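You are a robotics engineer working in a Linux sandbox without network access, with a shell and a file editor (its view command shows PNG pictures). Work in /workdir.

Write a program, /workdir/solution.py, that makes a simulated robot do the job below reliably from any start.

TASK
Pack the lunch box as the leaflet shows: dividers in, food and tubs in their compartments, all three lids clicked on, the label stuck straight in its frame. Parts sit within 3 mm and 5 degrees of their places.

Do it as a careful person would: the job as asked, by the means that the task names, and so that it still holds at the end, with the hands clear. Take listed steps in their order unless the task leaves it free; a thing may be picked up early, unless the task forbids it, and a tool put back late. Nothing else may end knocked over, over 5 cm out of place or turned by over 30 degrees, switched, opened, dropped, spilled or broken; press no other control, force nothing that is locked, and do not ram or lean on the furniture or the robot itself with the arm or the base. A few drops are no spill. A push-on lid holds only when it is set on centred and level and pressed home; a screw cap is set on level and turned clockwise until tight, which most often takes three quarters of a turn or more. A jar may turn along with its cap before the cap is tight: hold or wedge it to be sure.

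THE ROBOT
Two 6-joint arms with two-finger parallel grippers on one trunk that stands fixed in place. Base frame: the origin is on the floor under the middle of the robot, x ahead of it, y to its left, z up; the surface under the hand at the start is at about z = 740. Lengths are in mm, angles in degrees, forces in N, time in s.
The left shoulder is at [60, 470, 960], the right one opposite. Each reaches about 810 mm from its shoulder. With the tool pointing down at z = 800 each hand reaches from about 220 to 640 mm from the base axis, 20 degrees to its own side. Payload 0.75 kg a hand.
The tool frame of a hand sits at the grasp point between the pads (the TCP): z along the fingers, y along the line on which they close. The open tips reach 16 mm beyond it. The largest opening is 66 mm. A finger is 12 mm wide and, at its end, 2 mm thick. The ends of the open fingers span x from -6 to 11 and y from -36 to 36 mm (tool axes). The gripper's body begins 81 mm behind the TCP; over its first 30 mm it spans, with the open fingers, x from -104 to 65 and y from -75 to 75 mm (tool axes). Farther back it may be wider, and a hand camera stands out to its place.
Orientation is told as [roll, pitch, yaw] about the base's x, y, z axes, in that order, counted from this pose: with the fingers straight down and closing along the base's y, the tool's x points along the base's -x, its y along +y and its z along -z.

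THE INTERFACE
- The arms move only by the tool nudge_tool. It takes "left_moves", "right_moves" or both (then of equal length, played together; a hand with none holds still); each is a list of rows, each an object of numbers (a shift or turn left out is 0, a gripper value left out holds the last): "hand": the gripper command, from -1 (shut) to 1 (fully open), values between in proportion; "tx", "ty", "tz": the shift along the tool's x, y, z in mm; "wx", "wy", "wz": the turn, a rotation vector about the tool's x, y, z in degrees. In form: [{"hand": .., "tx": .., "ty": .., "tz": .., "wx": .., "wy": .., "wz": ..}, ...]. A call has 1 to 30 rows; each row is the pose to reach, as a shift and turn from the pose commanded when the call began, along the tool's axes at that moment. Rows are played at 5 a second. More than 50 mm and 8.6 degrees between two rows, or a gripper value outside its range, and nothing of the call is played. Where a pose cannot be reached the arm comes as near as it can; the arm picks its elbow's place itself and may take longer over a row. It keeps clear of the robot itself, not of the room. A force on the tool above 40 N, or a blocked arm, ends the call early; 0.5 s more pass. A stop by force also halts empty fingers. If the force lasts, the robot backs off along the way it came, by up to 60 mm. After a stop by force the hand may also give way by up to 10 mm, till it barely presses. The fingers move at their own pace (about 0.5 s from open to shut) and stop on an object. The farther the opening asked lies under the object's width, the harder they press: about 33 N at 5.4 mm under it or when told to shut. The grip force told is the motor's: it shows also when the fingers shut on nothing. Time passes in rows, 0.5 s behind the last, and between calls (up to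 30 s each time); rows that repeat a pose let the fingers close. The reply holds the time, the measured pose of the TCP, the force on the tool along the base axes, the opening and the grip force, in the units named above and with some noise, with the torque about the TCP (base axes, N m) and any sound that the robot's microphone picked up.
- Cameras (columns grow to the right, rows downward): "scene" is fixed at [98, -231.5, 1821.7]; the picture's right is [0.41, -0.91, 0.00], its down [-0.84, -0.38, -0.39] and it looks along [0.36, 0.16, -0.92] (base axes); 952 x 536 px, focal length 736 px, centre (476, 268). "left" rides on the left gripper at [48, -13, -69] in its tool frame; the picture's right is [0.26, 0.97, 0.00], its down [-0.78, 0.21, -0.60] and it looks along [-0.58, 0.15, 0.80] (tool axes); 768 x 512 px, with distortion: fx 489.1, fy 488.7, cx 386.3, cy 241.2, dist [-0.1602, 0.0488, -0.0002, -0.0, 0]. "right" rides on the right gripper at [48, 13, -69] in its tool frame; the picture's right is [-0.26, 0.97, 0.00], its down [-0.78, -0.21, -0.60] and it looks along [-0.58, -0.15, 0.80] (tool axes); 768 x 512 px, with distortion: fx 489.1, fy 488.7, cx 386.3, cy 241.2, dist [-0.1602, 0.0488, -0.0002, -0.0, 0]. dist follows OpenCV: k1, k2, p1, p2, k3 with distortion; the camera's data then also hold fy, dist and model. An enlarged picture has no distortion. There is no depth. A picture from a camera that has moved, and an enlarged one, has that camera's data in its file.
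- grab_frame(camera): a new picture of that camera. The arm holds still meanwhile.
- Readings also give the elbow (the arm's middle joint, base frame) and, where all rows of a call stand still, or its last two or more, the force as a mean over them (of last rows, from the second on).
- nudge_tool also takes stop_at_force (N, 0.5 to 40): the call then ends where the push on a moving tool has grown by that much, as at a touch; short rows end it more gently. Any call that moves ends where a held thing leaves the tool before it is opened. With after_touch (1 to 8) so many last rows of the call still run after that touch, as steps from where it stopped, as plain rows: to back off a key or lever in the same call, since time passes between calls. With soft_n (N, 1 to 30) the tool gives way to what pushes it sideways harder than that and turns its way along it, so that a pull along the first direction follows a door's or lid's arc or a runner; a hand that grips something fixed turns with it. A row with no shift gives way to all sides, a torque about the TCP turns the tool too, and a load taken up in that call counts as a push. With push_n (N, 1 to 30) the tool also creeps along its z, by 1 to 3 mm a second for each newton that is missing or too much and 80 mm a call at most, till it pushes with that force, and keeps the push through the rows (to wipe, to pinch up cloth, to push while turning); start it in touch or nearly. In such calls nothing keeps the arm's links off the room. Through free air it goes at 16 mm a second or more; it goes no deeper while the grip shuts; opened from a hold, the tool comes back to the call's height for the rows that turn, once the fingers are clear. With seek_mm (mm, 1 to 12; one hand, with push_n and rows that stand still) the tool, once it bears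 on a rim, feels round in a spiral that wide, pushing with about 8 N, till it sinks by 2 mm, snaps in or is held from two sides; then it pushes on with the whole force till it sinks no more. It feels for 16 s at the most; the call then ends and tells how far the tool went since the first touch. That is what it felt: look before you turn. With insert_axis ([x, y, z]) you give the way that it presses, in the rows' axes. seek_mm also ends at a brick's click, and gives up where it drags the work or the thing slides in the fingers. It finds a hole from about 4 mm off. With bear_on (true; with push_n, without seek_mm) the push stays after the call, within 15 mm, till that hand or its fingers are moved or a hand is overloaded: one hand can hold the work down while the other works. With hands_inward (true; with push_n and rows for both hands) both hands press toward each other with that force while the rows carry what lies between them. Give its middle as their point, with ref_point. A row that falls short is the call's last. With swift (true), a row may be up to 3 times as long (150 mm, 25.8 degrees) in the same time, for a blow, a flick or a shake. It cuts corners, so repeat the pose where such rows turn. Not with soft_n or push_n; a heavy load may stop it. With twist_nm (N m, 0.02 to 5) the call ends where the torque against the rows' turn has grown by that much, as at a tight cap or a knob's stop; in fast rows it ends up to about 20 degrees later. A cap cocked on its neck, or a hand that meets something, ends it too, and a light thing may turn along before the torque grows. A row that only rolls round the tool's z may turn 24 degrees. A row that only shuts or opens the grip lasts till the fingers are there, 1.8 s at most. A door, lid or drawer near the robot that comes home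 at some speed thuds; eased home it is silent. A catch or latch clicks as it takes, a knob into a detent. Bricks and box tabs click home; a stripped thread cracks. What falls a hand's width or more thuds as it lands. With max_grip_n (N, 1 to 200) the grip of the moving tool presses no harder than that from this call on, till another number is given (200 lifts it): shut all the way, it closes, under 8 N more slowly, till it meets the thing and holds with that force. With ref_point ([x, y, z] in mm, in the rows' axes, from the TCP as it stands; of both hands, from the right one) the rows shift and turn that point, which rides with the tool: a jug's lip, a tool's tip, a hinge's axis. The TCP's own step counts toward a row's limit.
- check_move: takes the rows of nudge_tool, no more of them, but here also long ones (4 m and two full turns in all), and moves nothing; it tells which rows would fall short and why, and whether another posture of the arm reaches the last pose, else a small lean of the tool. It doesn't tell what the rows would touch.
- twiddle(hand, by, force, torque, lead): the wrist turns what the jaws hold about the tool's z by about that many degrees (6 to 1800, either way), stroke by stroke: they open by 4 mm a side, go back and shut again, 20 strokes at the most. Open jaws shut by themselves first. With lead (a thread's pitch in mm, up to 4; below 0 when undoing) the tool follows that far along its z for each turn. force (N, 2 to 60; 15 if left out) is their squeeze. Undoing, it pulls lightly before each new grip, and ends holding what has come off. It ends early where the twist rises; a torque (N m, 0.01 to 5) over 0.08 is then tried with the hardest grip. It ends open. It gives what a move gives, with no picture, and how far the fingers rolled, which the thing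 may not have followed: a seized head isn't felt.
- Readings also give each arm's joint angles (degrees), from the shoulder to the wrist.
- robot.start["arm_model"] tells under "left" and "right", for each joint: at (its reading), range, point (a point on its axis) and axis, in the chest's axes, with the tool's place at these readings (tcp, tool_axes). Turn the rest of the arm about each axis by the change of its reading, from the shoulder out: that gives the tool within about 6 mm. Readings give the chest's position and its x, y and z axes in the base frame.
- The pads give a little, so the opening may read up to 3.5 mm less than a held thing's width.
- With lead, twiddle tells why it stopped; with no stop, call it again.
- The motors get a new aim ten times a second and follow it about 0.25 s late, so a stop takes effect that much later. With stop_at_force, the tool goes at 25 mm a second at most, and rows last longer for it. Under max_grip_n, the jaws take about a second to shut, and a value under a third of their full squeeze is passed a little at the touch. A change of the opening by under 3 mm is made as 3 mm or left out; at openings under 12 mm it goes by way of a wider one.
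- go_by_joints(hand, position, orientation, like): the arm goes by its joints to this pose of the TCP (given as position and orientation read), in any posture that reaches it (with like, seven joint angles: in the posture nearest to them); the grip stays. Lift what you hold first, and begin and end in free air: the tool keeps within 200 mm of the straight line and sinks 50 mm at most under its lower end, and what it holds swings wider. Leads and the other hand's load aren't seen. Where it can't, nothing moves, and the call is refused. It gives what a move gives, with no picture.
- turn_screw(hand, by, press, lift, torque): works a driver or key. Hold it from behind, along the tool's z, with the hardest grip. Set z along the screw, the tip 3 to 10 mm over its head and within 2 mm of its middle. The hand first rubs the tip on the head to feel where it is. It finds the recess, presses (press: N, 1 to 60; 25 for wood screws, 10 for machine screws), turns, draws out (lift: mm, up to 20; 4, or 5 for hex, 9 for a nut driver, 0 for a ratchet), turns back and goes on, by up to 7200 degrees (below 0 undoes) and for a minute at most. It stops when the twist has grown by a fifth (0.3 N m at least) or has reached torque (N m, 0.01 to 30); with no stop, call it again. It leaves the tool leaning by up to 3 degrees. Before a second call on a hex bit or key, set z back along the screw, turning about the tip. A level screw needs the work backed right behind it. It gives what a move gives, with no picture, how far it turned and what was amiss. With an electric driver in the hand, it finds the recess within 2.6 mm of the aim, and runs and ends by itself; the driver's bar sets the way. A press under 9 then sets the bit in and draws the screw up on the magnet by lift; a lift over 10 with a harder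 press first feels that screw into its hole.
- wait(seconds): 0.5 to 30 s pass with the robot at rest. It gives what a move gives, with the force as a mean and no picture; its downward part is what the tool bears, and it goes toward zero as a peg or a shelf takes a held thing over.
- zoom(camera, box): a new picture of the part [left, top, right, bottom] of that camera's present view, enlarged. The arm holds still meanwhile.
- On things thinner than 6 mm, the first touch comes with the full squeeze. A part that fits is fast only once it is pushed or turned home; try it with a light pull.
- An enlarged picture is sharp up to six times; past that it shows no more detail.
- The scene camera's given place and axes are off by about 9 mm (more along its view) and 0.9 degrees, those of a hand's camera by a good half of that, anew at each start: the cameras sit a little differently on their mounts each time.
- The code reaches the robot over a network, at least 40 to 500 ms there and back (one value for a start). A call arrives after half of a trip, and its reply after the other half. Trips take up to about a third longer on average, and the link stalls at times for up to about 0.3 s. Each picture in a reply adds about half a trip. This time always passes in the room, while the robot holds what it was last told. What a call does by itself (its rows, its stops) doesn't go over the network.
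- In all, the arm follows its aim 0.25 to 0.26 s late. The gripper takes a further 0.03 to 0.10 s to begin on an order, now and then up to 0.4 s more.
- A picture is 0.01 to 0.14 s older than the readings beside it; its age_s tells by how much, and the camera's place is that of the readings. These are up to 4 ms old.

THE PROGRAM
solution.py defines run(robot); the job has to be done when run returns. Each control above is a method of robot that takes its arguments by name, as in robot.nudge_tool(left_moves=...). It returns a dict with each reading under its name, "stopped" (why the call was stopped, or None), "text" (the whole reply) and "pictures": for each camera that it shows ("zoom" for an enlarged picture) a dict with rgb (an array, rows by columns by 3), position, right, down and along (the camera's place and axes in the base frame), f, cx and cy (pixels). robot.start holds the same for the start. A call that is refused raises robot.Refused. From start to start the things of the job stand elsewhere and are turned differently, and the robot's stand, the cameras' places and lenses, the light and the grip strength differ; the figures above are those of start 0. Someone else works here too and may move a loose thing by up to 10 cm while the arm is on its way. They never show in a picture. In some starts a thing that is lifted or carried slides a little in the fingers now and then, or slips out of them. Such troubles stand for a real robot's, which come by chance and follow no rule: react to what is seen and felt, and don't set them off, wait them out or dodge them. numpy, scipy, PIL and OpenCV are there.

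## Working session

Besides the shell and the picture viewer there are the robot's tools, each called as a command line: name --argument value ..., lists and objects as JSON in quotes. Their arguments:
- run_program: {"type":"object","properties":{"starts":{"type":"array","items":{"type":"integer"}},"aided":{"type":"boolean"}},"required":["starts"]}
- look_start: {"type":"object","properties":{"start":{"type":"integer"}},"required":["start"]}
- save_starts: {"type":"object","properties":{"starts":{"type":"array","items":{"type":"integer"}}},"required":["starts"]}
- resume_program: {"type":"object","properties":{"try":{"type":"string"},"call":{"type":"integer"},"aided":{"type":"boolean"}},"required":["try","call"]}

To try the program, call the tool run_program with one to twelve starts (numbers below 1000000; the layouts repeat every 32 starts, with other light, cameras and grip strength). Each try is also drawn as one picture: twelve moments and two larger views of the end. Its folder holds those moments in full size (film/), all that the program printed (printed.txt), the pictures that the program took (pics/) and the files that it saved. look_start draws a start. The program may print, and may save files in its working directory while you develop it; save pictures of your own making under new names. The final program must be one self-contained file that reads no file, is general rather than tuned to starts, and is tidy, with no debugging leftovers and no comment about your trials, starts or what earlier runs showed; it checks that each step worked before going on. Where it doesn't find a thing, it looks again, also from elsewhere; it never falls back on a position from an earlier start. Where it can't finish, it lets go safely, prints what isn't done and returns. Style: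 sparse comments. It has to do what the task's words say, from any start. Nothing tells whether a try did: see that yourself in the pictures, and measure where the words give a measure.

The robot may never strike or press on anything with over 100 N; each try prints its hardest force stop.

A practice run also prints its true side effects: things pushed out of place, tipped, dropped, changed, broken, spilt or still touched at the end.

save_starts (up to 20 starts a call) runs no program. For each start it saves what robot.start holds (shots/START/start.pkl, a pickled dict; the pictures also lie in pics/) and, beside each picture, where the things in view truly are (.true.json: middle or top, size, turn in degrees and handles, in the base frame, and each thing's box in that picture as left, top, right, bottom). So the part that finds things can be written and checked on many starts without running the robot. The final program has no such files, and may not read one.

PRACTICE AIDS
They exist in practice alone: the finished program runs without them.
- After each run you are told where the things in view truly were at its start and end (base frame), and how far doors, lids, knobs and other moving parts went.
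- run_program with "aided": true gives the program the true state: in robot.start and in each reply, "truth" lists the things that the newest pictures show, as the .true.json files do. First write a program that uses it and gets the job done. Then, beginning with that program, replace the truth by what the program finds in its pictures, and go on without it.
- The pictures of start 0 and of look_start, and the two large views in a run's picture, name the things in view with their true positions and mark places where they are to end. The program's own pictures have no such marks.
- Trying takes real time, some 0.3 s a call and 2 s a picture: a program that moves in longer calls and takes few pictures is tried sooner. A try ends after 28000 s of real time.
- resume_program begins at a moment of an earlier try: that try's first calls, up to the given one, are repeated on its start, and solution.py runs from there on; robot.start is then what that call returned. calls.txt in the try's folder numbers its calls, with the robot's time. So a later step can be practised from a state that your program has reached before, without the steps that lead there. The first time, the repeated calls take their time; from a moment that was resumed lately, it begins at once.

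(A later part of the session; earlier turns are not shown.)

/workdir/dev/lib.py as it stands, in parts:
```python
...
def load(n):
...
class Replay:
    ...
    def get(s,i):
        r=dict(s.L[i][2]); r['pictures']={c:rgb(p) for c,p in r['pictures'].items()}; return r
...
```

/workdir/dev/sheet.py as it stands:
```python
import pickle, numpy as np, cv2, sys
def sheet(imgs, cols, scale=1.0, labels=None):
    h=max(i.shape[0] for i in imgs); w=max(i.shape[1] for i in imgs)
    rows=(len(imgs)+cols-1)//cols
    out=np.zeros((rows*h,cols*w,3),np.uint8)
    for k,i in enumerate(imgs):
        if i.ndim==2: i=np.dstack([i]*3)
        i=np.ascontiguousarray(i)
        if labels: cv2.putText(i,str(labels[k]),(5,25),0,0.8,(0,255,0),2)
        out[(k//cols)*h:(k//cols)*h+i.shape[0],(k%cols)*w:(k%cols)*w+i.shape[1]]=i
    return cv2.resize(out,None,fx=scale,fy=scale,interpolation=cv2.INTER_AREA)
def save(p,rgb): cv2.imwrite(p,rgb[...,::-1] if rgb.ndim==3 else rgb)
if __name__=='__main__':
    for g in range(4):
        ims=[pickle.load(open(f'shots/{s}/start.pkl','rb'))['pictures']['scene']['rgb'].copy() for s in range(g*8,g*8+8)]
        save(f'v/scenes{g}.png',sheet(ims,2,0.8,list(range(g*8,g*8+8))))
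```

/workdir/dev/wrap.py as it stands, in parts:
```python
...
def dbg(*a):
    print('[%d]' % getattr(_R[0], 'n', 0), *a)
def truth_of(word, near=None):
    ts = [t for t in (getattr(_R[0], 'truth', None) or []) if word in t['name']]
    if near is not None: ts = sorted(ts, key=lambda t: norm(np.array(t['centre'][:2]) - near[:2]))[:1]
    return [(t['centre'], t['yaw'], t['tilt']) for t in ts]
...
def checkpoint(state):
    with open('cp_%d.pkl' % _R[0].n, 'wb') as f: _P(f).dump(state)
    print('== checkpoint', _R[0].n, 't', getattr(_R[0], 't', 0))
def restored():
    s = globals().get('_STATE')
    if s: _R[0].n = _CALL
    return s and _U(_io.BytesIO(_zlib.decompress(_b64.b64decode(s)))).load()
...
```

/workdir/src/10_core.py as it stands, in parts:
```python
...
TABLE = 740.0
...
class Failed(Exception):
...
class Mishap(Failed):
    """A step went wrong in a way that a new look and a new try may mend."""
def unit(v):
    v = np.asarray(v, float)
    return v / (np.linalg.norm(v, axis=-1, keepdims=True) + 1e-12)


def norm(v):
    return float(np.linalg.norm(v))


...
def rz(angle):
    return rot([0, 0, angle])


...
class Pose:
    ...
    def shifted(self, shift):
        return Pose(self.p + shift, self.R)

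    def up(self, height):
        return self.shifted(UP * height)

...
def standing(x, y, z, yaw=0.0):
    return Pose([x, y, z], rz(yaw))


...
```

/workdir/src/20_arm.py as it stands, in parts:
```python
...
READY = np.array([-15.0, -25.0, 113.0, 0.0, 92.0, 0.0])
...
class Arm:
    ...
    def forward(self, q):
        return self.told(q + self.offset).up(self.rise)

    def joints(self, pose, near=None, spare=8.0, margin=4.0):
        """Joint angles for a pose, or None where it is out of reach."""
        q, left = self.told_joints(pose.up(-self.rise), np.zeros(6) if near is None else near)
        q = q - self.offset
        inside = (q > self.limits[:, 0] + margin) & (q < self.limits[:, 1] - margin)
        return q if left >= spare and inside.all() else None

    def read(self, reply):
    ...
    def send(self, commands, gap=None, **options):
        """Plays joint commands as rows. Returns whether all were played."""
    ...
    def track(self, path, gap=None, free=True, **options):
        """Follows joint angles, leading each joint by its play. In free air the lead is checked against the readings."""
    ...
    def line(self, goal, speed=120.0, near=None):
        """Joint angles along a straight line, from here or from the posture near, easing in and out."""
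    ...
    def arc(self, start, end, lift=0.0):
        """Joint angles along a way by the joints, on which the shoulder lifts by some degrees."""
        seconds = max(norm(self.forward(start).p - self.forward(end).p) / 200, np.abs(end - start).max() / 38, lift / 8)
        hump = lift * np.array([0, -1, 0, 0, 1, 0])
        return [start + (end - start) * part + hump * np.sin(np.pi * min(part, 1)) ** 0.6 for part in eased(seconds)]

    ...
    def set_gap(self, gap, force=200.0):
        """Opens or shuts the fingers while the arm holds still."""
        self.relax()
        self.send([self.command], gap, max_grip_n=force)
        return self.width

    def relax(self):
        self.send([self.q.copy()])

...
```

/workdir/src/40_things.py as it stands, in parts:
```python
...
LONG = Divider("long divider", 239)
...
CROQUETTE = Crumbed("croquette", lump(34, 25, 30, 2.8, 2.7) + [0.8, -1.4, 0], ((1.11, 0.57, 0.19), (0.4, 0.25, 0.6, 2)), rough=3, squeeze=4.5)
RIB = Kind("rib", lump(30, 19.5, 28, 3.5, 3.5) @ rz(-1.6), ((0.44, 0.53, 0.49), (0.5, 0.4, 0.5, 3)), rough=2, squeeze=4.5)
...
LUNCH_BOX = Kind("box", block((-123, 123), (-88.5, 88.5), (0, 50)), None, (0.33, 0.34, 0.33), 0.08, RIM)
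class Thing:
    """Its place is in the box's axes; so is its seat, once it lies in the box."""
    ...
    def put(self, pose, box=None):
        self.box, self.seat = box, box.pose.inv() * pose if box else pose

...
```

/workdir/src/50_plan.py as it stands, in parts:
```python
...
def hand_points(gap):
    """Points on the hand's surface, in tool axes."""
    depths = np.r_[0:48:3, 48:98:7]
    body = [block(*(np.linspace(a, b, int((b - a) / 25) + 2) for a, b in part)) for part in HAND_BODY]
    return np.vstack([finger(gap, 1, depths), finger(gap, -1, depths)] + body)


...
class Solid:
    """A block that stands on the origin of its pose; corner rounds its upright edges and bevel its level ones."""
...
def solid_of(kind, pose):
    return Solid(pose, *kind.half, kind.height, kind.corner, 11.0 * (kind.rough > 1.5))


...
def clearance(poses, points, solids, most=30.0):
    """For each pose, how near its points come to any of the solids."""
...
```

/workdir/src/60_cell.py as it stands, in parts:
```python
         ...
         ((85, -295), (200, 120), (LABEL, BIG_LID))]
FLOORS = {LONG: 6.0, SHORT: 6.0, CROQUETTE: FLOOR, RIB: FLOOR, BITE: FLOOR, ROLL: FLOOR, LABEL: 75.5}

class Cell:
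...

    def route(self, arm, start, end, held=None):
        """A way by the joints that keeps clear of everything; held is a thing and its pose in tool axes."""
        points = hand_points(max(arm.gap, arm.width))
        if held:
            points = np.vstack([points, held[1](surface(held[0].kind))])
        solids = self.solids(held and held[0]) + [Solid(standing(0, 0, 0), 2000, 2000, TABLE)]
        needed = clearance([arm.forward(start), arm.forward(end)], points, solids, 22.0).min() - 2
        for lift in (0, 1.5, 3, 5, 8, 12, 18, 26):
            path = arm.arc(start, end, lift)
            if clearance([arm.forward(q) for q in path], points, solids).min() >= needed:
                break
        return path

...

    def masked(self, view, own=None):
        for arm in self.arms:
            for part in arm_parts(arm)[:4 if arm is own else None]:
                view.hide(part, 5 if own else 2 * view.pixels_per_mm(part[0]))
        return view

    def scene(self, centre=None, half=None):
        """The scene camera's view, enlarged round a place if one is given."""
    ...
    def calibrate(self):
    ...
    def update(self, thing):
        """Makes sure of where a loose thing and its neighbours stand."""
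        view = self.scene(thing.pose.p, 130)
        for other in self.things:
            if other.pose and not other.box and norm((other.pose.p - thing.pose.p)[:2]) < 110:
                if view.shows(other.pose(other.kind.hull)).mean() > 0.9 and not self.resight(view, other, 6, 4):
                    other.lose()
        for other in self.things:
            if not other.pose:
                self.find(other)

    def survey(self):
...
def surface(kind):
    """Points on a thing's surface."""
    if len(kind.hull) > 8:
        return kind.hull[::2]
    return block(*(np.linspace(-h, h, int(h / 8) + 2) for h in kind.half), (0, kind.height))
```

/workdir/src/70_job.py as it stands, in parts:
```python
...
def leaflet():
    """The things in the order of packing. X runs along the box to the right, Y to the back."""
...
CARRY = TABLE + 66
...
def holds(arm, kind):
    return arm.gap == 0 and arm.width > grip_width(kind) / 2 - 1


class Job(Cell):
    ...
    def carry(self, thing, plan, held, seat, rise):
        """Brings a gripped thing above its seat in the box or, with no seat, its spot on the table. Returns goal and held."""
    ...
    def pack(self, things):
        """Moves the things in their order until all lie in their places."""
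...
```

```bash
cd /workdir; cat src/70_job.py; cat dev/build.sh dev/wrap.py dev/x_pack.py dev/log.sh; ls dev
```

```text
# ---------------------------------------------------------------- the job

def leaflet():
    """The things in the order of packing. X runs along the box to the right, Y to the back."""
    return [Thing(LONG), Thing(SHORT, -40, yaw=90), Thing(SHORT, 40, yaw=90),
            Thing(CROQUETTE, -80, 43), Thing(RIB, 0, 43),
            Thing(BITE, 61, 61.5), Thing(BITE, 100, 61.5), Thing(BITE, 80.5, 25),
            Thing(ROLL, -80, -63), Thing(ROLL, -80, -23),
            Thing(RADISH, 0, -43), Thing(SAUCE, 80, -43),
            Thing(TUB_LID, 0, -43, 24), Thing(TUB_LID, 80, -43, 24),
            Thing(BIG_LID, z=40), Thing(LABEL, z=52)]


CARRY = TABLE + 66
SLIDING = np.array([3.0, 0.7, 2.0, 0.5, 3.0, 2.0])


def holds(arm, kind):
    return arm.gap == 0 and arm.width > grip_width(kind) / 2 - 1


class Job(Cell):
    def lookout(self, arm, tool, thing, gap):
        """A pose close above a grasp from which the hand's camera sees the thing."""
        points, solids = hand_points(gap), self.solids()
        for height in range(int(thing.kind.height - thing.kind.hold) + 22, 130, 6):
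            for pose in (tool * Pose([14, 0, height / tool.R[2, 2]]), tool * Pose([0, 0, height / tool.R[2, 2]])):
                if clearance([pose], points, solids)[0] > 11 and arm.joints(pose, None, 2, 2) is not None:
                    return pose
        return tool.up(CARRY - TABLE)

    def spot(self, arm, thing):
        """Corrects a standing thing's pose by the hand's camera."""
        view, kind = self.glance(arm), thing.kind
        if thing.box:
            self.hide_others(view, thing)
        before = thing.pose
        if isinstance(kind, Divider):
            pose, fitting, visible = fit_pose(kind, thing.pose, [view], LYING * [0, 1, 1, 1, 1, 0.3] + 0.01, 6.0)
            seen = fitting > 0.6 and visible > 0.15
            thing.put(pose, thing.box)
        else:
            seen = self.resight(view, thing, 14, 0)
        if not seen:
            thing.lose(before.p)
            raise Mishap("the %s isn't where it was" % kind.name)
        dbg("   spot", before.to(thing.pose)[[0, 1, 5]])

    def hide_others(self, view, thing):
        for solid in walls(self.box.pose, *BOX, 3):
            if (view.pose.p - solid.pose.p) @ unit((solid.pose.p - self.box.pose.p) * [1, 1, 0]) > 0:
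                view.hide(solid.corners(), 2)
        for other in self.things:
            if other.box and other is not thing:
                view.hide(other.pose(other.kind.hull), 1.2 * view.pixels_per_mm(other.pose.p))

    def take(self, thing, plan):
        """Returns the thing's pose in tool axes."""
        arm, kind = plan.arm, thing.kind
        self.travel(arm, self.lookout(arm, thing.pose * plan.taking, thing, plan.gap), TABLE + 80, gap=plan.gap)
        self.spot(arm, thing)
        tool = thing.pose * plan.taking
        above = tool.up(max(kind.height - kind.hold + 12, min(arm.pose.p[2] - tool.p[2], 45)))
        arm.go(above, speed=70)
        if plan.gap - grip_width(kind) < 12:
            arm.settle(above, 1.0, PAD, 2.5, 1.5)
        self.lower(arm, tool, 40)
        arm.settle(tool, 1.5, PAD, 3.0 if kind.height > 35 else 1.5, 1.2)
        width = arm.set_gap(0, kind.squeeze)
        dbg("   grip", tool.to(arm.pose), "width %.1f force %.1f" % (width, arm.reply[arm.side + "_finger_force"]))
        if not -3.5 - 1.5 * kind.rough < width - grip_width(kind) < 2 + 1.5 * kind.rough or width < 0.8:
            arm.set_gap(plan.gap)
            raise Mishap("the fingers missed the %s" % kind.name)
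        held, ideal = arm.pose.inv() * thing.pose, plan.hanging.inv()
        ideal.p[[0, 2]] += (held(plan.taking(PAD)) - ideal(plan.taking(PAD)))[[0, 2]]
        return ideal

    def lower(self, arm, goal, step):
        """Goes down in steps, so that whatever is in the way is only touched lightly."""
        while True:
            drop = arm.pose.p[2] - goal.p[2]
            stage = goal.up(0 if drop < step + 2 else drop - drop / np.ceil(drop / step))
            done = arm.go(stage, speed=45)
            dbg("      lower", stage.to(arm.pose), arm.force)
            if not done or arm.pose.p[2] - stage.p[2] > 4.5:
                raise Mishap("the %s hand met something on its way down" % arm.side)
            if stage.p[2] - goal.p[2] < 0.01:
                return

    def in_hand(self, arm, thing, held, views):
        pose, fitting, visible = fit_pose(thing.kind, arm.pose * held, views, SLIDING / [1, 1, 1, 1, 1, thing.kind.rough ** 2], 7.0, arm.pose * Pose(PAD))
        dbg("   in hand", held.to(arm.pose.inv() * pose), "fit %.2f vis %.2f" % (fitting, visible), pose.p, "%.1f %.1f" % (pose.yaw, pose.tilt), truth_of("", pose.p))
        return arm.pose.inv() * pose if fitting > 0.35 and visible > 0.15 else held

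    def tool_for(self, kind, goal, held, plan):
        """The tool's pose that brings the held thing to its goal; round and soft things aren't set level anew."""
        tool = goal * held.inv()
        if kind.round or kind.rough > 1:
            R = (goal * plan.hanging).R
            R = R if kind.round else rz(goal.yaw - Pose(R=R @ held.R).yaw) @ R
            middle = UP * kind.height / 2
            tool = Pose(goal(middle) - R @ held(middle), R)
        return tool

    def carry(self, thing, plan, held, seat, rise):
        """Brings a gripped thing above its seat in the box or, with no seat, its spot on the table. Returns goal and held."""
        arm, kind = plan.arm, thing.kind
        goal = self.box.pose * seat if seat else plan.end
        hover = self.tool_for(kind, goal, held, plan).up(CARRY - 4 - goal.p[2] if seat else 25)
        if not self.travel(arm, hover, rise, (thing, held)) or not holds(arm, kind):
            raise Mishap("the %s didn't get there" % kind.name)
        if not seat:
            return goal, held
        views = [self.track_box()]
        if norm((self.box.pose * seat).p - goal.p) > 12:
            raise Mishap("the box has moved")
        views = (views if kind in (LONG, SHORT, BIG_LID) else []) + [self.glance(arm)]
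        return self.box.pose * seat, self.in_hand(arm, thing, held, views)

    def set_down(self, thing, plan, goal, held, boxed):
        arm, kind = plan.arm, thing.kind
        tool = self.tool_for(kind, goal, held, plan)
        middle = held(UP * kind.height / 2)
        if boxed:
            entry = tool.up(TABLE + BOX[2] + 3 - goal.p[2])
            arm.go(entry, speed=50)
            arm.settle(entry, 1.2, middle, 2.0, 0.5 if kind in (LONG, SHORT) else 1.2)
        if kind in (LONG, SHORT):
            self.lower(arm, tool, 12)
            arm.go(tool.up(-4), speed=20, free=False)
        else:
            self.lower(arm, tool.up(1.5), 16 if boxed else 30)
            arm.settle(tool.up(1.5), 0.7 if boxed else 2.5, middle, 1.2, 1.2)
        dbg("   release", tool.to(arm.pose), arm.force)
        arm.set_gap(self.room_to_open(arm, thing))
        thing.put(goal, self.box if boxed else None)

    def room_to_open(self, arm, thing):
        """The opening that leaves the fingers about as far from other things as from the one they let go."""
        for play in (9, 7, 5.5, 4, 3):
            gap = min(OPENING, arm.width + 2 * play)
            if clearance([arm.pose], hand_points(gap), self.solids(thing))[0] > play / 2 - 1:
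                break
        return gap

    def relay(self, thing, goal):
        """A plan to a free spot of the table from which the goal can be reached."""
        kind = thing.kind
        view = self.scene((370, 0), (180, 220))
        top, seen, grid = view.flat(view.rgb, (370, 0), (180, 220), TABLE, 2.0)
        level = top.mean(2)
        plain = seen & (np.ptp(top, axis=2) < 0.14 * level) & (np.abs(np.log(level / cv2.medianBlur(level, 5))) < 0.05)
        plain &= np.abs(np.log(level / view.brightness)) < 0.3
        plain[:3] = plain[-3:] = plain[:, :3] = plain[:, -3:] = False
        room = 2.0 * cv2.distanceTransform(cv2.medianBlur(plain.view(np.uint8), 3), cv2.DIST_L2, 5)
        for solid in self.solids(thing) + ([Solid(self.tray, *TRAY)] if self.tray else []):
            room = np.minimum(room, solid.distance(grid + 3 * UP))
        reach = np.max([np.linalg.norm((grid - arm.shoulder)[..., :2], axis=-1) for arm in self.arms], 0)
        badness = np.abs(reach - 560) + 3 * np.maximum(kind.half[0] + 30 - room, 0) + 1e4 * (room < kind.half[1] + 7)
        best, solids = None, self.solids(thing)
        for _ in range(4):
            index = np.unravel_index(badness.argmin(), badness.shape)
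            if badness[index] > 1e4 or best and best[0] < 8:
                break
            for yaw in (0,) if kind.round else (0, 45, 90, 135):
                spot = standing(*grid[index], yaw)
                if Solid(spot, *kind.half, 10, kind.corner).distance(grid[room < 1] + UP).min(initial=9) < 6:
                    continue
                second = best_plan(self.arms, kind, spot, goal, solids, self.leaflet)
                first = second and best_plan(self.arms, kind, thing.pose, spot, solids, self.leaflet)
                if first and (not best or first.cost + second.cost < best[0]):
                    best = (first.cost + second.cost, first)
            badness[np.linalg.norm(grid - grid[index], axis=-1) < 30] = 2e4
        return best

    def move(self, thing):
        """One pick and place toward the thing's place."""
        goal = self.box.pose * thing.place
        plan = best_plan(self.arms, thing.kind, thing.pose, goal, self.solids(thing), self.leaflet, (4, 2.5) if thing.box else (7, 4))
        boxed = True
        if (not plan or plan.cost > 12) and thing.kind not in (LONG, SHORT, BIG_LID):
            relay = self.relay(thing, goal)
            if relay and (not plan or relay[0] + 6 < plan.cost):
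                plan, boxed = relay[1], False
        if not plan:
            raise Failed("the %s can't be brought to its place" % thing.kind.name)
        dbg(thing.kind.name, plan.arm.side, "boxed" if boxed else "relay", "cost %.1f lean %.0f" % (plan.cost, 180 - plan.taking.tilt), plan.end.p, plan.arm.joints(thing.pose * plan.taking), plan.arm.joints(plan.end * plan.hanging))
        held = self.take(thing, plan)
        self.deliver(thing, plan, held, boxed)
        self.park(plan.arm)

    def deliver(self, thing, plan, held, boxed):
        arm, seat = plan.arm, self.box.pose.inv() * plan.end if boxed else None
        origin = thing.pose
        rise = arm.pose.p[2] + CARRY - origin.p[2]
        thing.lose()
        for _ in range(5):
            try:
                goal, held = self.carry(thing, plan, held, seat, rise)
                return self.set_down(thing, plan, goal, held, boxed)
            except Mishap as mishap:
                dbg("   mishap", mishap)
                if not holds(arm, thing.kind):
                    thing.lose(arm.pose.p)
                    raise
        raise Failed("the %s doesn't go into its place" % thing.kind.name)

    def inspect(self):
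        """Measures where the things in the box lie."""
        view = self.track_box()
        blocked = view.hidden.copy()
        for thing in self.things:
            if thing.box:
                view.hidden = blocked.copy()
                if thing.kind not in (LONG, SHORT):
                    self.hide_others(view, thing)
                seen = self.resight(view, thing, 8, 2 if thing.kind.half[0] > 50 else 12)
                dbg("   lies", thing.kind.name, seen, thing.place.to(thing.seat)[[0, 1]], "%.1f" % wrap(thing.seat.yaw - thing.place.yaw, 180), true_seat(thing))
                if not seen and self.shown(view, thing):
                    thing.lose()

    def shown(self, view, thing):
        return view.shows(thing.pose(thing.kind.outline(thing.pose, view.pose.p)[0])).mean() > 0.4

    def pack(self, things):
        """Moves the things in their order until all lie in their places."""
        while True:
            amiss = [thing for thing in things if thing.miss()[0] > 2.3 or thing.miss()[1] > 4]
            if not amiss:
                return
            thing = amiss[0]
            checkpoint(self)
            thing.tries += 1
            if thing.tries > 9:
                raise Failed("the %s isn't in its place" % thing.kind.name)
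            try:
                if not thing.pose:
                    self.find(thing)
                if not thing.box:
                    self.update(thing)
                self.move(thing)
                if thing.box:
                    self.inspect()
            except Mishap as mishap:
                dbg("   mishap", mishap)
                for arm in self.arms:
                    self.park(arm)
#!/bin/bash
# build.sh final | build.sh [-r RUN CALL] [extra dev files]
cd /workdir
if [ "$1" = final ]; then cat src/*.py | grep -v -E '^\s*(dbg|checkpoint)\(' > solution.py
else
  cat src/*.py > solution.py
  if [ "$1" = -r ]; then
    python3 -c "
import glob,base64,zlib
f=glob.glob('runs/%03d_*/cp_$3.pkl'%int('$2'))[0]
print('\n_CALL=$3\n_STATE=%r'%base64.b64encode(zlib.compress(open(f,'rb').read())).decode())" >> solution.py || exit 1
    shift 3
  fi
  cat "$@" dev/wrap.py >> solution.py
fi
python3 -m py_compile solution.py


import pickle as _pickle, sys as _sys, traceback as _tb, time as _time, io as _io, base64 as _b64, zlib as _zlib
np.set_printoptions(precision=2, suppress=True, linewidth=220)
_R = [None]
def dbg(*a):
    print('[%d]' % getattr(_R[0], 'n', 0), *a)
def truth_of(word, near=None):
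    ts = [t for t in (getattr(_R[0], 'truth', None) or []) if word in t['name']]
    if near is not None: ts = sorted(ts, key=lambda t: norm(np.array(t['centre'][:2]) - near[:2]))[:1]
    return [(t['centre'], t['yaw'], t['tilt']) for t in ts]
class _P(_pickle.Pickler):
    def persistent_id(s, o):
        if o is _R[0]: return 'robot'
        if isinstance(o, (type, Kind)):
            for k, v in list(globals().items()):
                if v is o and not k.startswith('_'): return 'g:' + k
        if isinstance(o, np.ndarray) and o.size > 20000: return 'z:' + repr(o.shape)
        if isinstance(o, dict) and 'pictures' in o: return 'reply'
class _U(_pickle.Unpickler):
    def persistent_load(s, i):
        return _R[0] if i == 'robot' else _R[0].start if i == 'reply' else globals()[i[2:]] if i[0] == 'g' else np.zeros(eval(i[2:]), np.uint8)
def checkpoint(state):
    with open('cp_%d.pkl' % _R[0].n, 'wb') as f: _P(f).dump(state)
    print('== checkpoint', _R[0].n, 't', getattr(_R[0], 't', 0))
def restored():
    s = globals().get('_STATE')
    if s: _R[0].n = _CALL
    return s and _U(_io.BytesIO(_zlib.decompress(_b64.b64decode(s)))).load()
class _Log:
    def __init__(s, robot):
        s._r = robot; s.start = robot.start; s.Refused = robot.Refused; s.n = 0; s.truth = robot.start.get('truth'); s.t = 0
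        s._f = open('log.pkl', 'wb'); s._put('start', {}, robot.start)
    def _put(s, name, kw, r):
        r = dict(r); r['pictures'] = {c: {k: v for k, v in p.items() if k != 'rgb'} for c, p in r.get('pictures', {}).items()}
        _pickle.dump((name, kw, r), s._f); s._f.flush()
    def __getattr__(s, name):
        def call(**kw):
            r = getattr(s._r, name)(**kw); s._put(name, kw, r); s.n += 1; s.t = r.get('time_s', s.t)
            if r.get('pictures') and 'truth' in r: s.truth = r['truth']
            if r.get('stopped') or 'sound' in r['text'] or 'out of reach' in r['text']:
                print('   <call %d t=%s>' % (s.n, r.get('time_s')), r.get('stopped'), [l for l in r['text'].split('\n') if 'sound' in l or 'out of reach' in l])
            return r
        return call
_glance, _scene = Cell.glance, Cell.scene
def _keep(v):
    with open('views.pkl', 'ab') as f: _pickle.dump((_R[0].n, v.pose.p, v.pose.R, np.packbits(v.hidden), v.white), f)
    return v
Cell.glance = lambda s, *a: _keep(_glance(s, *a))
Cell.scene = lambda s, *a: _keep(_scene(s, *a))
_run = run
def run(robot):
    out = _sys.stdout; _sys.stdout = open('dev.txt', 'w', buffering=1); t0 = _time.time()
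    try:
        _R[0] = _Log(robot); _run(_R[0])
    except Exception:
        _tb.print_exc(file=_sys.stdout); print(_tb.format_exc()[-300:], file=out)
    finally:
        print('real %.0f s, cpu %.0f s, sim %s' % (_time.time() - t0, _time.process_time(), _R[0].t)); _sys.stdout = out
def true_seat(thing):
    b = truth_of('cream lunch'); word = {'rice roll': 'roll', 'tub lid': 'round tub'}.get(thing.kind.name, thing.kind.name); t = truth_of(word, thing.pose.p)
    if not b or not t: return ''
    box = standing(*b[0][0][:2], TABLE, b[0][1] + round(wrap(thing.box.pose.yaw - b[0][1]) / 180) * 180)
    box = Pose(box.p, thing.box.pose.R)
    return 'true', (box.inv()(t[0][0]) - thing.place.p - UP * thing.kind.height / 2).round(1), round(wrap(t[0][1] - box.yaw - thing.place.yaw, 180)), t[0][2]
Solid.bevel = 0.0


def run(robot):
    c = restored()
    if c:
        for a in c.arms: a.read(robot.start)
        for t, n in zip(c.things, leaflet()):
            t.place = n.place; t.tries = 0
            if t.box: t.seat.p[2] = n.place.p[2]
            if t.kind in (CROQUETTE, RIB) and t.pose and not t.box and t.pose.yaw > 0: t.put(t.pose * Pose(R=rz(180)))
            if isinstance(t.last, np.ndarray): t.last = standing(*t.last, -90)
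        for t in c.things + [c.box]:
            if not hasattr(t, 'tries'): t.tries = 0; t.last = None
    else:
        c = Job(robot, leaflet()); c.calibrate(); dbg('box', c.box.pose.p, c.box.pose.yaw, truth_of('cream lunch'), [a.white for a in c.arms], c.scene_white)
        c.survey()
        for t in c.things:
            if not t.pose: dbg(t.kind.name, 'MISSING')
        for a in c.arms: c.park(a)
    c.pack(c.things[:12])
    checkpoint(c)
#!/bin/bash
# log.sh RUN [pattern to drop]
grep -v -E "${2:-lower|sight|divider}" /workdir/runs/$(printf %03d $1)_*${3}/dev.txt | cut -c1-210
base0.py
build.sh
cal0.pkl
cal0.py
cal007.pkl
cal1.py
cal2.py
calls.py
ev.py
fing.py
kin0.py
lagfit.py
lib.py
log.sh
m.py
scene007.pkl
see.py
servo_log.py
sheet.py
stiff.py
stiff2.py
surv.py
t_fit.py
t_plan.py
t_search.py
vis0.py
wrap.py
x_look.py
x_pack.py
x_probe.py
x_servo.py
x_survey.py
x_zoom.py
```

View /workdir/start0/pics/000_scene.png

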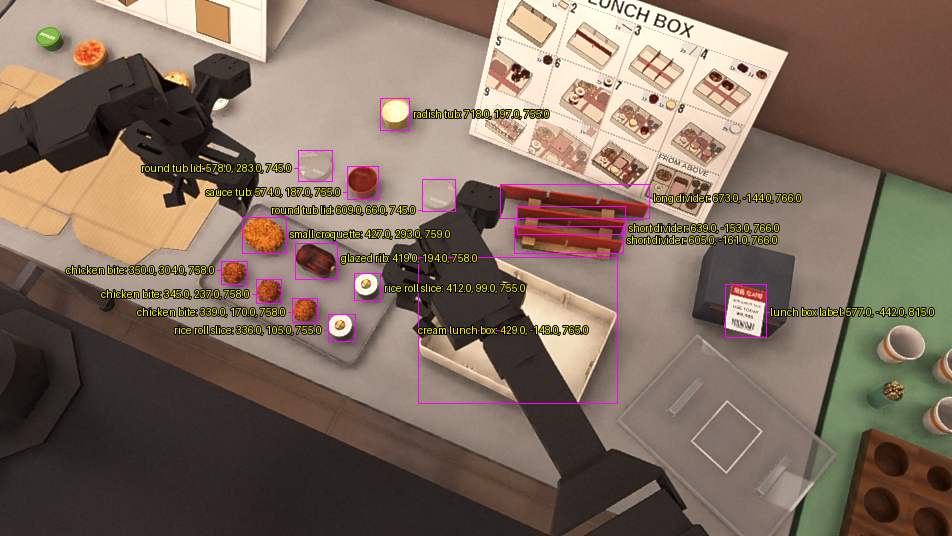

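```bash
cd /workdir; python3 - <<'E'
import json,glob
f=sorted(glob.glob('shots/2/**/*scene*.true.json',recursive=True))
print(f)
d=json.load(open(f[0]))
for t in (d if isinstance(d,list) else d.get('things',d)):
    print({k:v for k,v in t.items() if k!='box'})
E
cat dev/lib.py dev/calls.py dev/see.py
```

```text
['shots/2/pics/000_scene.true.json']
{'name': 'cream lunch box', 'centre': [348.0, -179.0, 765.0], 'size': [246.0, 177.0, 50.0], 'yaw': -86.0, 'tilt': 0, 'foot_top_z': [740.0, 790.0]}
{'name': 'long divider', 'centre': [564.0, -134.0, 766.0], 'size': [239.0, 3.0, 40.0], 'yaw': -89.0, 'tilt': 0, 'foot_top_z': [746.0, 786.0]}
{'name': 'short divider', 'centre': [494.0, -136.0, 766.0], 'size': [170.0, 3.0, 40.0], 'yaw': -89.0, 'tilt': 0, 'foot_top_z': [746.0, 786.0]}
{'name': 'short divider', 'centre': [529.0, -135.0, 766.0], 'size': [170.0, 3.0, 40.0], 'yaw': -89.0, 'tilt': 0, 'foot_top_z': [746.0, 786.0]}
{'name': 'small croquette', 'centre': [323.0, 278.0, 759.0], 'size': [67.0, 46.0, 30.0], 'yaw': -85.0, 'tilt': 0, 'foot_top_z': [744.0, 774.0]}
{'name': 'glazed rib', 'centre': [332.0, 178.0, 758.0], 'size': [63.0, 38.0, 28.0], 'yaw': -85.0, 'tilt': 0, 'foot_top_z': [744.0, 772.0]}
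{'name': 'rice roll slice', 'centre': [340.0, 83.0, 755.0], 'size': [37.0, 37.0, 22.0], 'yaw': -85.0, 'tilt': 0, 'foot_top_z': [744.0, 766.0]}
{'name': 'rice roll slice', 'centre': [264.0, 77.0, 755.0], 'size': [37.0, 37.0, 22.0], 'yaw': -85.0, 'tilt': 0, 'foot_top_z': [744.0, 766.0]}
{'name': 'chicken bite', 'centre': [245.0, 276.0, 758.0], 'size': [32.0, 34.0, 28.0], 'yaw': -85.0, 'tilt': 0, 'foot_top_z': [744.0, 772.0]}
{'name': 'chicken bite', 'centre': [251.0, 209.0, 758.0], 'size': [32.0, 34.0, 28.0], 'yaw': -85.0, 'tilt': 0, 'foot_top_z': [744.0, 772.0]}
{'name': 'chicken bite', 'centre': [256.0, 142.0, 758.0], 'size': [32.0, 34.0, 28.0], 'yaw': -85.0, 'tilt': 0, 'foot_top_z': [744.0, 772.0]}
{'name': 'radish tub', 'centre': [486.0, 236.0, 755.0], 'size': [50.0, 50.0, 30.0], 'yaw': 91.0, 'tilt': 0, 'foot_top_z': [740.0, 770.0]}
{'name': 'sauce tub', 'centre': [589.0, 236.0, 755.0], 'size': [50.0, 50.0, 30.0], 'yaw': -17.0, 'tilt': 0, 'foot_top_z': [740.0, 770.0]}
{'name': 'lunch box label', 'centre': [482.0, -386.0, 815.0], 'size': [50.0, 70.0, 0.0], 'yaw': -101.0, 'tilt': 0, 'foot_top_z': [815.0, 816.0]}
{'name': 'round tub lid', 'centre': [452.0, 28.0, 745.0], 'size': [58.0, 58.0, 11.0], 'yaw': -165.0, 'tilt': 0, 'foot_top_z': [740.0, 751.0]}
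{'name': 'round tub lid', 'centre': [547.0, 131.0, 745.0], 'size': [58.0, 58.0, 11.0], 'yaw': 150.0, 'tilt': 0, 'foot_top_z': [740.0, 751.0]}
import sys, glob, pickle, os, json
sys.path.insert(0,'/workdir/dev')
exec(''.join(open(f).read() for f in sorted(glob.glob('/workdir/src/*.py'))), globals())
from sheet import sheet, save
np.set_printoptions(precision=2, suppress=True, linewidth=200)
def start(s): return pickle.load(open(f'/workdir/shots/{s}/start.pkl','rb'))
def truth(s):
    seen={}
    for c in ('scene','left','right'):
        for t in json.load(open(f'/workdir/shots/{s}/pics/000_{c}.true.json'))['things']: seen[(t['name'],tuple(t['centre']))]=t
    return list(seen.values())
def rundir(n):
    return sorted(glob.glob(f'/workdir/runs/{int(n):03d}_*'))[0] if str(n).isdigit() else sorted(glob.glob(f'/workdir/runs/{n}*'))[0]
def load(n):
    d=rundir(n); f=open(d+'/log.pkl','rb'); L=[]
    while True:
        try: L.append(pickle.load(f))
        except EOFError: break
    files=sorted(glob.glob(d+'/pics/*.png'),key=lambda s:int(os.path.basename(s).split('_')[0])); by={}
    for x in files: by.setdefault(x.split('_')[-1][:-4],[]).append(x)
    for name,kw,r in L:
        for c,p in r['pictures'].items(): p['file']=by[c].pop(0)
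    return L
def rgb(p):
    p=dict(p); p['rgb']=cv2.imread(p['file'])[...,::-1].copy(); return p
class Done(BaseException): pass
class Replay:
    class Refused(Exception): pass
    def __init__(s,n):
        s.L=load(n); s.n=0; s.start=s.get(0)
    def get(s,i):
        r=dict(s.L[i][2]); r['pictures']={c:rgb(p) for c,p in r['pictures'].items()}; return r
    def __getattr__(s,name):
        def call(**kw):
            s.n+=1
            if s.n>=len(s.L) or s.L[s.n][0]!=name: raise Done(f'diverged at {s.n} {name}')
            return s.get(s.n)
        return call
class Still:
    def __init__(s,st): s.start=st
def draw(view,P,col=(0,255,0),im=None,r=1):
    im=np.clip(view.rgb,0,255).astype(np.uint8) if im is None else im
    for u in view.project(np.reshape(P,(-1,3))):
        if np.abs(u).max()<5000: cv2.circle(im,tuple(np.round(u*16).astype(int).tolist()),int(16*r),col,-1,cv2.LINE_AA,4)
    return im

def true_scene(s):
    st=start(s); p=st['pictures']['scene']; v=View(p,told_pose(p))
    ts=[t for t in json.load(open(f'/workdir/shots/{s}/pics/000_scene.true.json'))['things'] if 'box' in t and max(t['size'])<75]
    X=np.array([t['centre'] for t in ts]); uv=np.array([[(t['box'][0]+t['box'][2])/2,(t['box'][1]+t['box'][3])/2] for t in ts])
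    x=solve(lambda y:(v.project(X,v.pose.nudged(y))-uv).ravel()/0.6,np.zeros(6),[9,9,12,1,1,1],scale=2.0,rounds=8)[0]
    return v.pose.nudged(x)

def dbg(*a): print(*a)
def checkpoint(s): pass
def truth_of(*a): return ''
def pic(n,call):
    f=glob.glob(rundir(n)+'/pics/%03d_*.png'%call)[0]; p=json.load(open(f[:-3]+'json')) if os.path.exists(f[:-3]+'json') else {}
    return f
def views(n):
    L=load(n); f=open(rundir(n)+'/views.pkl','rb'); out={}; src=open(rundir(n)+'/solution.py').read()
    first=int(src.split('\n_CALL=')[1].split()[0]) if '\n_CALL=' in src else 0
    class Lazy(dict):
        def __getitem__(s,k):
            c,p,R,h,w=dict.__getitem__(s,k); r=L[c-first][2]; v=View(rgb(list(r['pictures'].values())[0]),Pose(p,R),w)
            v.hidden=np.unpackbits(h)[:v.hidden.size].reshape(v.hidden.shape).astype(bool); v.truth=r.get('truth'); v.name=list(r['pictures'])[0]+str(L[c-first][1].get('camera')); return v
    out=Lazy()
    while True:
        try: e=pickle.load(f); out[e[0]]=e
        except EOFError: return out
def state(n,call,robot=None):
    class U(pickle.Unpickler):
        def persistent_load(s,i): return robot if i in('robot','reply') else globals()[i[2:]] if i[0]=='g' else np.zeros(eval(i[2:]),np.uint8)
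    return U(open(rundir(n)+'/cp_%d.pkl'%call,'rb')).load()
def overlay(v,items=(),dim=True):
    im=np.clip(v.rgb,0,255).astype(np.uint8)
    if dim: im[cv2.morphologyEx(v.hidden.view(np.uint8),cv2.MORPH_GRADIENT,np.ones((2,2)))>0]=(0,120,255)
    for k,P in items: draw(v,P(k.outline(P,v.pose.p)[0]),im=im,r=0.8)
    return im
def edgeview(v,k,P,mm=3,crop=None,scale=1):
    """outline (green) and found edges (red)"""
    sc=v.pixels_per_mm(P.p); img=cv2.GaussianBlur(k.image(v.rgb,v.brightness),(0,0),max(0.5,0.2*k.rough*sc))
    o=placed(P,k.outline(P,v.pose.p)); ok,uv,nrm,vis=v.edges(img,o,max(2,round(mm*sc)),0.3/max(1,0.25*k.rough*sc))
    pu=v.project(o[0]); lo=np.maximum(pu.min(0)-20,0).astype(int); hi=np.minimum(pu.max(0)+20,v.size).astype(int)
    im=overlay(v)[lo[1]:hi[1],lo[0]:hi[0]]; scale=crop/max(im.shape[:2]) if crop else scale
    im=cv2.resize(im,None,fx=scale,fy=scale,interpolation=cv2.INTER_CUBIC)
    for pts,col in ((pu,(0,255,0)),(uv[ok],(0,0,255))):
        for u in pts: cv2.circle(im,tuple(np.round(((u-lo+0.5)*scale-0.5)*16).astype(int).tolist()),20,col,-1,cv2.LINE_AA,4)
    return im
exec(open('/workdir/dev/lib.py').read())
# calls.py run first last [word]
n=sys.argv[1]; L=load(n); src=open(rundir(n)+'/solution.py').read()
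first=int(src.split('\n_CALL=')[1].split()[0]) if '\n_CALL=' in src else 0
for i in range(int(sys.argv[2]),int(sys.argv[3])+1):
    name,kw,r=L[i-first]
    if name=='nudge_tool':
        s='left' if 'left_moves' in kw else 'right'; rows=kw[s+'_moves']; last=rows[-1]
        print(i,r['time_s'],s,len(rows),np.array([last.get(k,0) for k in('tx','ty','tz','wx','wy','wz')]),r[s+'_position'],r[s+'_orientation'],'F',r[s+'_ft_force'],'w',r[s+'_width'],r[s+'_finger_force'],r['stopped'] or '',[l for l in r['text'].split('\n') if 'sound' in l] or '')
    else: print(i,name,kw.get('camera'),[(t['name'][:12],t['centre'],t['yaw'],t['tilt']) for t in r.get('truth',[]) if len(sys.argv)>4 and any(w in t['name'] for w in sys.argv[4:])])
exec(open('/workdir/dev/lib.py').read())
# see.py run scale cols call...
V=views(sys.argv[1]); calls=[int(a) for a in sys.argv[4:]] or list(V)
print(list(V))
save('v/a.png',sheet([overlay(V[k]) for k in calls],int(sys.argv[3]),float(sys.argv[2]),calls))
```

```bash
cd /workdir; python3 - <<'E'
import re
p='src/60_cell.py'; s=open(p).read()
a=s.index("    def route(self"); b=s.index("    def masked(self")
s=s[:a]+'''    def route(self, arm, start, end, points, load):
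        """A way by the joints that keeps these points of the tool clear of everything."""
        solids = self.solids(load) + [Solid(standing(0, 0, 0), 2000, 2000, TABLE)]
        if self.box.pose:
            solids.append(solid_of(LUNCH_BOX, self.box.pose))
        needed = clearance([arm.forward(start), arm.forward(end)], points, solids, 22.0).min() - 2
        for lift in (0, 1.5, 3, 5, 8, 12, 18, 26):
            path = arm.arc(start, end, lift)
            between = [(p + q) / 2 for p, q in zip([start] + path, path)]
            if clearance([arm.forward(q) for q in path + between], points, solids).min() >= needed:
                break
        return path

    def aloft(self, arm, q, points, level):
        """The posture above q in which these points of the tool clear a level, drawn in as far as that takes."""
        pose = arm.forward(q)
        rise = level - pose(points)[:, 2].min()
        if rise < 3:
            return q
        inward = unit((arm.shoulder - pose.p) * [1, 1, 0])
        for back in range(0, 200, 3):
            high = arm.joints(pose.up(rise).shifted(inward * back), q, 2, 1)
            if high is not None:
                return high
        raise Failed("the %s hand can't rise" % arm.side)

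    def travel(self, arm, goal, load=None, held=None, gap=None, level=CARRY):
        """Rises, goes by the joints and comes down on a pose or posture; held is the load's pose in tool axes."""
        end = arm.joints(goal, None, 1, 1) if isinstance(goal, Pose) else goal
        if end is None:
            raise Failed("the %s hand can't reach its place" % arm.side)
        points = hand_points(round(max(arm.gap, arm.width, gap or 0)))
        if load:
            points = np.vstack([points, held(surface(load.kind))])
        first, last = (self.aloft(arm, q, points, level) for q in (arm.q, end))
        path = arm.line(arm.forward(first), 100) + self.route(arm, first, last, points, load)
        path += arm.line(arm.forward(end), 90, last) if last is not end else []
        if not arm.track(path, gap) or norm(arm.pose.p - arm.forward(end).p) > 18:
            raise Mishap("the %s hand was stopped on its way" % arm.side)

    def park(self, arm, posture=READY):
        for _ in range(3):
            if np.abs(arm.q - posture).max() < 4:
                return
            try:
                self.travel(arm, posture, level=CARRY + 15)
            except Mishap as mishap:
                dbg("   mishap", mishap)
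                continue

'''+s[b:]
s=s.replace('''FLOORS = {LONG''','''CARRY = TABLE + 64
FLOORS = {LONG''')
s=s.replace('''        view = self.scene(thing.pose.p, 130)
        for other in self.things:
            if other.pose and not other.box and norm((other.pose.p - thing.pose.p)[:2]) < 110:''','''        centre = thing.pose.p
        view = self.scene(centre, 130)
        for other in self.things:
            if other.pose and not other.box and norm((other.pose.p - centre)[:2]) < 110:''')
open(p,'w').write(s)
p='src/70_job.py'; s=open(p).read()
s=s.replace("CARRY = TABLE + 66\n","")
s=s.replace("thing, plan.gap), TABLE + 80, gap=plan.gap)","thing, plan.gap), gap=plan.gap)")
s=s.replace('''    def carry(self, thing, plan, held, seat, rise):''','''    def carry(self, thing, plan, held, seat):''')
s=s.replace('''.up(CARRY - 4 - goal.p[2] if seat else 25)
        if not self.travel(arm, hover, rise, (thing, held)) or not holds(arm, kind):
            raise Mishap("the %s didn't get there" % kind.name)''','''.up(CARRY - goal.p[2] if seat else 25)
        self.travel(arm, hover, thing, held)
        if not holds(arm, kind):
            raise Mishap("the %s slipped out" % kind.name)''')
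s=s.replace('''        origin = thing.pose
        rise = arm.pose.p[2] + CARRY - origin.p[2]
''','')
s=s.replace("self.carry(thing, plan, held, seat, rise)","self.carry(thing, plan, held, seat)")
open(p,'w').write(s)
p='src/20_arm.py'; s=open(p).read()
s=s.replace('''        self.relax()
        self.send([self.command], gap, max_grip_n=force)''','''        self.send([self.command], gap, max_grip_n=force)''')
open(p,'w').write(s)
E
cat > dev/x_common.py <<'E'


def boot(robot):
    c = restored()
    if c:
        for a in c.arms: a.read(robot.start)
        for t, n in zip(c.things, leaflet()):
            t.place = n.place; t.tries = 0
            for k, v in vars(n).items():
                if not hasattr(t, k): setattr(t, k, v)
            if t.kind in (CROQUETTE, RIB) and t.pose and not t.box and t.pose.yaw > 0: t.put(t.pose * Pose(R=rz(180)))
            if isinstance(t.last, np.ndarray): t.last = standing(*t.last, -90)
        for k, v in vars(Thing(LUNCH_BOX)).items():
            if not hasattr(c.box, k): setattr(c.box, k, v)
    else:
        c = Job(robot, leaflet()); c.calibrate(); dbg('box', c.box.pose.p, c.box.pose.yaw, truth_of('cream lunch'), [a.white for a in c.arms], c.scene_white)
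        c.survey()
        for t in c.things:
            if not t.pose: dbg(t.kind.name, 'MISSING')
        for a in c.arms: c.park(a)
    return c
E
cat > dev/x_tubs.py <<'E'


def run(robot):
    c = boot(robot)
    c.pack(c.things[10:12])
    checkpoint(c)
E
dev/build.sh -r 14 133 dev/x_common.py dev/x_tubs.py && echo ok
```

```text
ok
```

resume_program --try "runs/014_start2" --call 133 --aided true

```text
start 2: the program ran to its end; ended at 515 s after 96 calls; force stops 0; side effects: none; picture: runs/022_start2/film.png
truly, at the start (base frame, mm): cream lunch box middle [348.0, -179.0, 765.0], turned -86.0 degrees; long divider middle [564.0, -134.0, 766.0], turned -89.0 degrees; short divider middle [494.0, -136.0, 766.0], turned -89.0 degrees; short divider middle [529.0, -135.0, 766.0], turned -89.0 degrees; small croquette middle [323.0, 278.0, 759.0], turned -85.0 degrees; glazed rib middle [332.0, 178.0, 758.0], turned -85.0 degrees; rice roll slice middle [340.0, 83.0, 755.0], turned -85.0 degrees; rice roll slice middle [264.0, 77.0, 755.0], turned -85.0 degrees; chicken bite middle [245.0, 276.0, 758.0], turned -85.0 degrees; chicken bite middle [251.0, 209.0, 758.0], turned -85.0 degrees; chicken bite middle [256.0, 142.0, 758.0], turned -85.0 degrees; radish tub middle [486.0, 236.0, 755.0], turned 91.0 degrees; sauce tub middle [589.0, 236.0, 755.0], turned -17.0 degrees; lunch box label middle [482.0, -386.0, 815.0], turned -101.0 degrees; round tub lid middle [452.0, 28.0, 745.0], turned -165.0 degrees; round tub lid middle [547.0, 131.0, 745.0], turned 150.0 degrees
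truly, at the end (base frame, mm): cream lunch box middle [353.0, -178.0, 765.0], turned -86.0 degrees; long divider middle [353.0, -178.0, 764.0], turned -86.0 degrees; short divider middle [356.0, -219.0, 764.0], turned -176.0 degrees; short divider middle [351.0, -137.0, 764.0], turned -176.0 degrees; small croquette middle [323.0, 278.0, 759.0], turned -85.0 degrees; glazed rib middle [332.0, 178.0, 758.0], turned -85.0 degrees; rice roll slice middle [340.0, 83.0, 755.0], turned -85.0 degrees; rice roll slice middle [264.0, 77.0, 755.0], turned -85.0 degrees; chicken bite middle [245.0, 276.0, 758.0], turned -85.0 degrees; chicken bite middle [251.0, 209.0, 758.0], turned -85.0 degrees; chicken bite middle [256.0, 142.0, 758.0], turned -85.0 degrees; radish tub middle [311.0, -181.0, 759.0], turned 51.0 degrees; sauce tub middle [315.0, -260.0, 759.0], turned -71.0 degrees; lunch box label middle [482.0, -386.0, 815.0], turned -101.0 degrees; round tub lid middle [452.0, 28.0, 745.0], turned -165.0 degrees; round tub lid middle [547.0, 131.0, 745.0], turned 150.0 degrees
```

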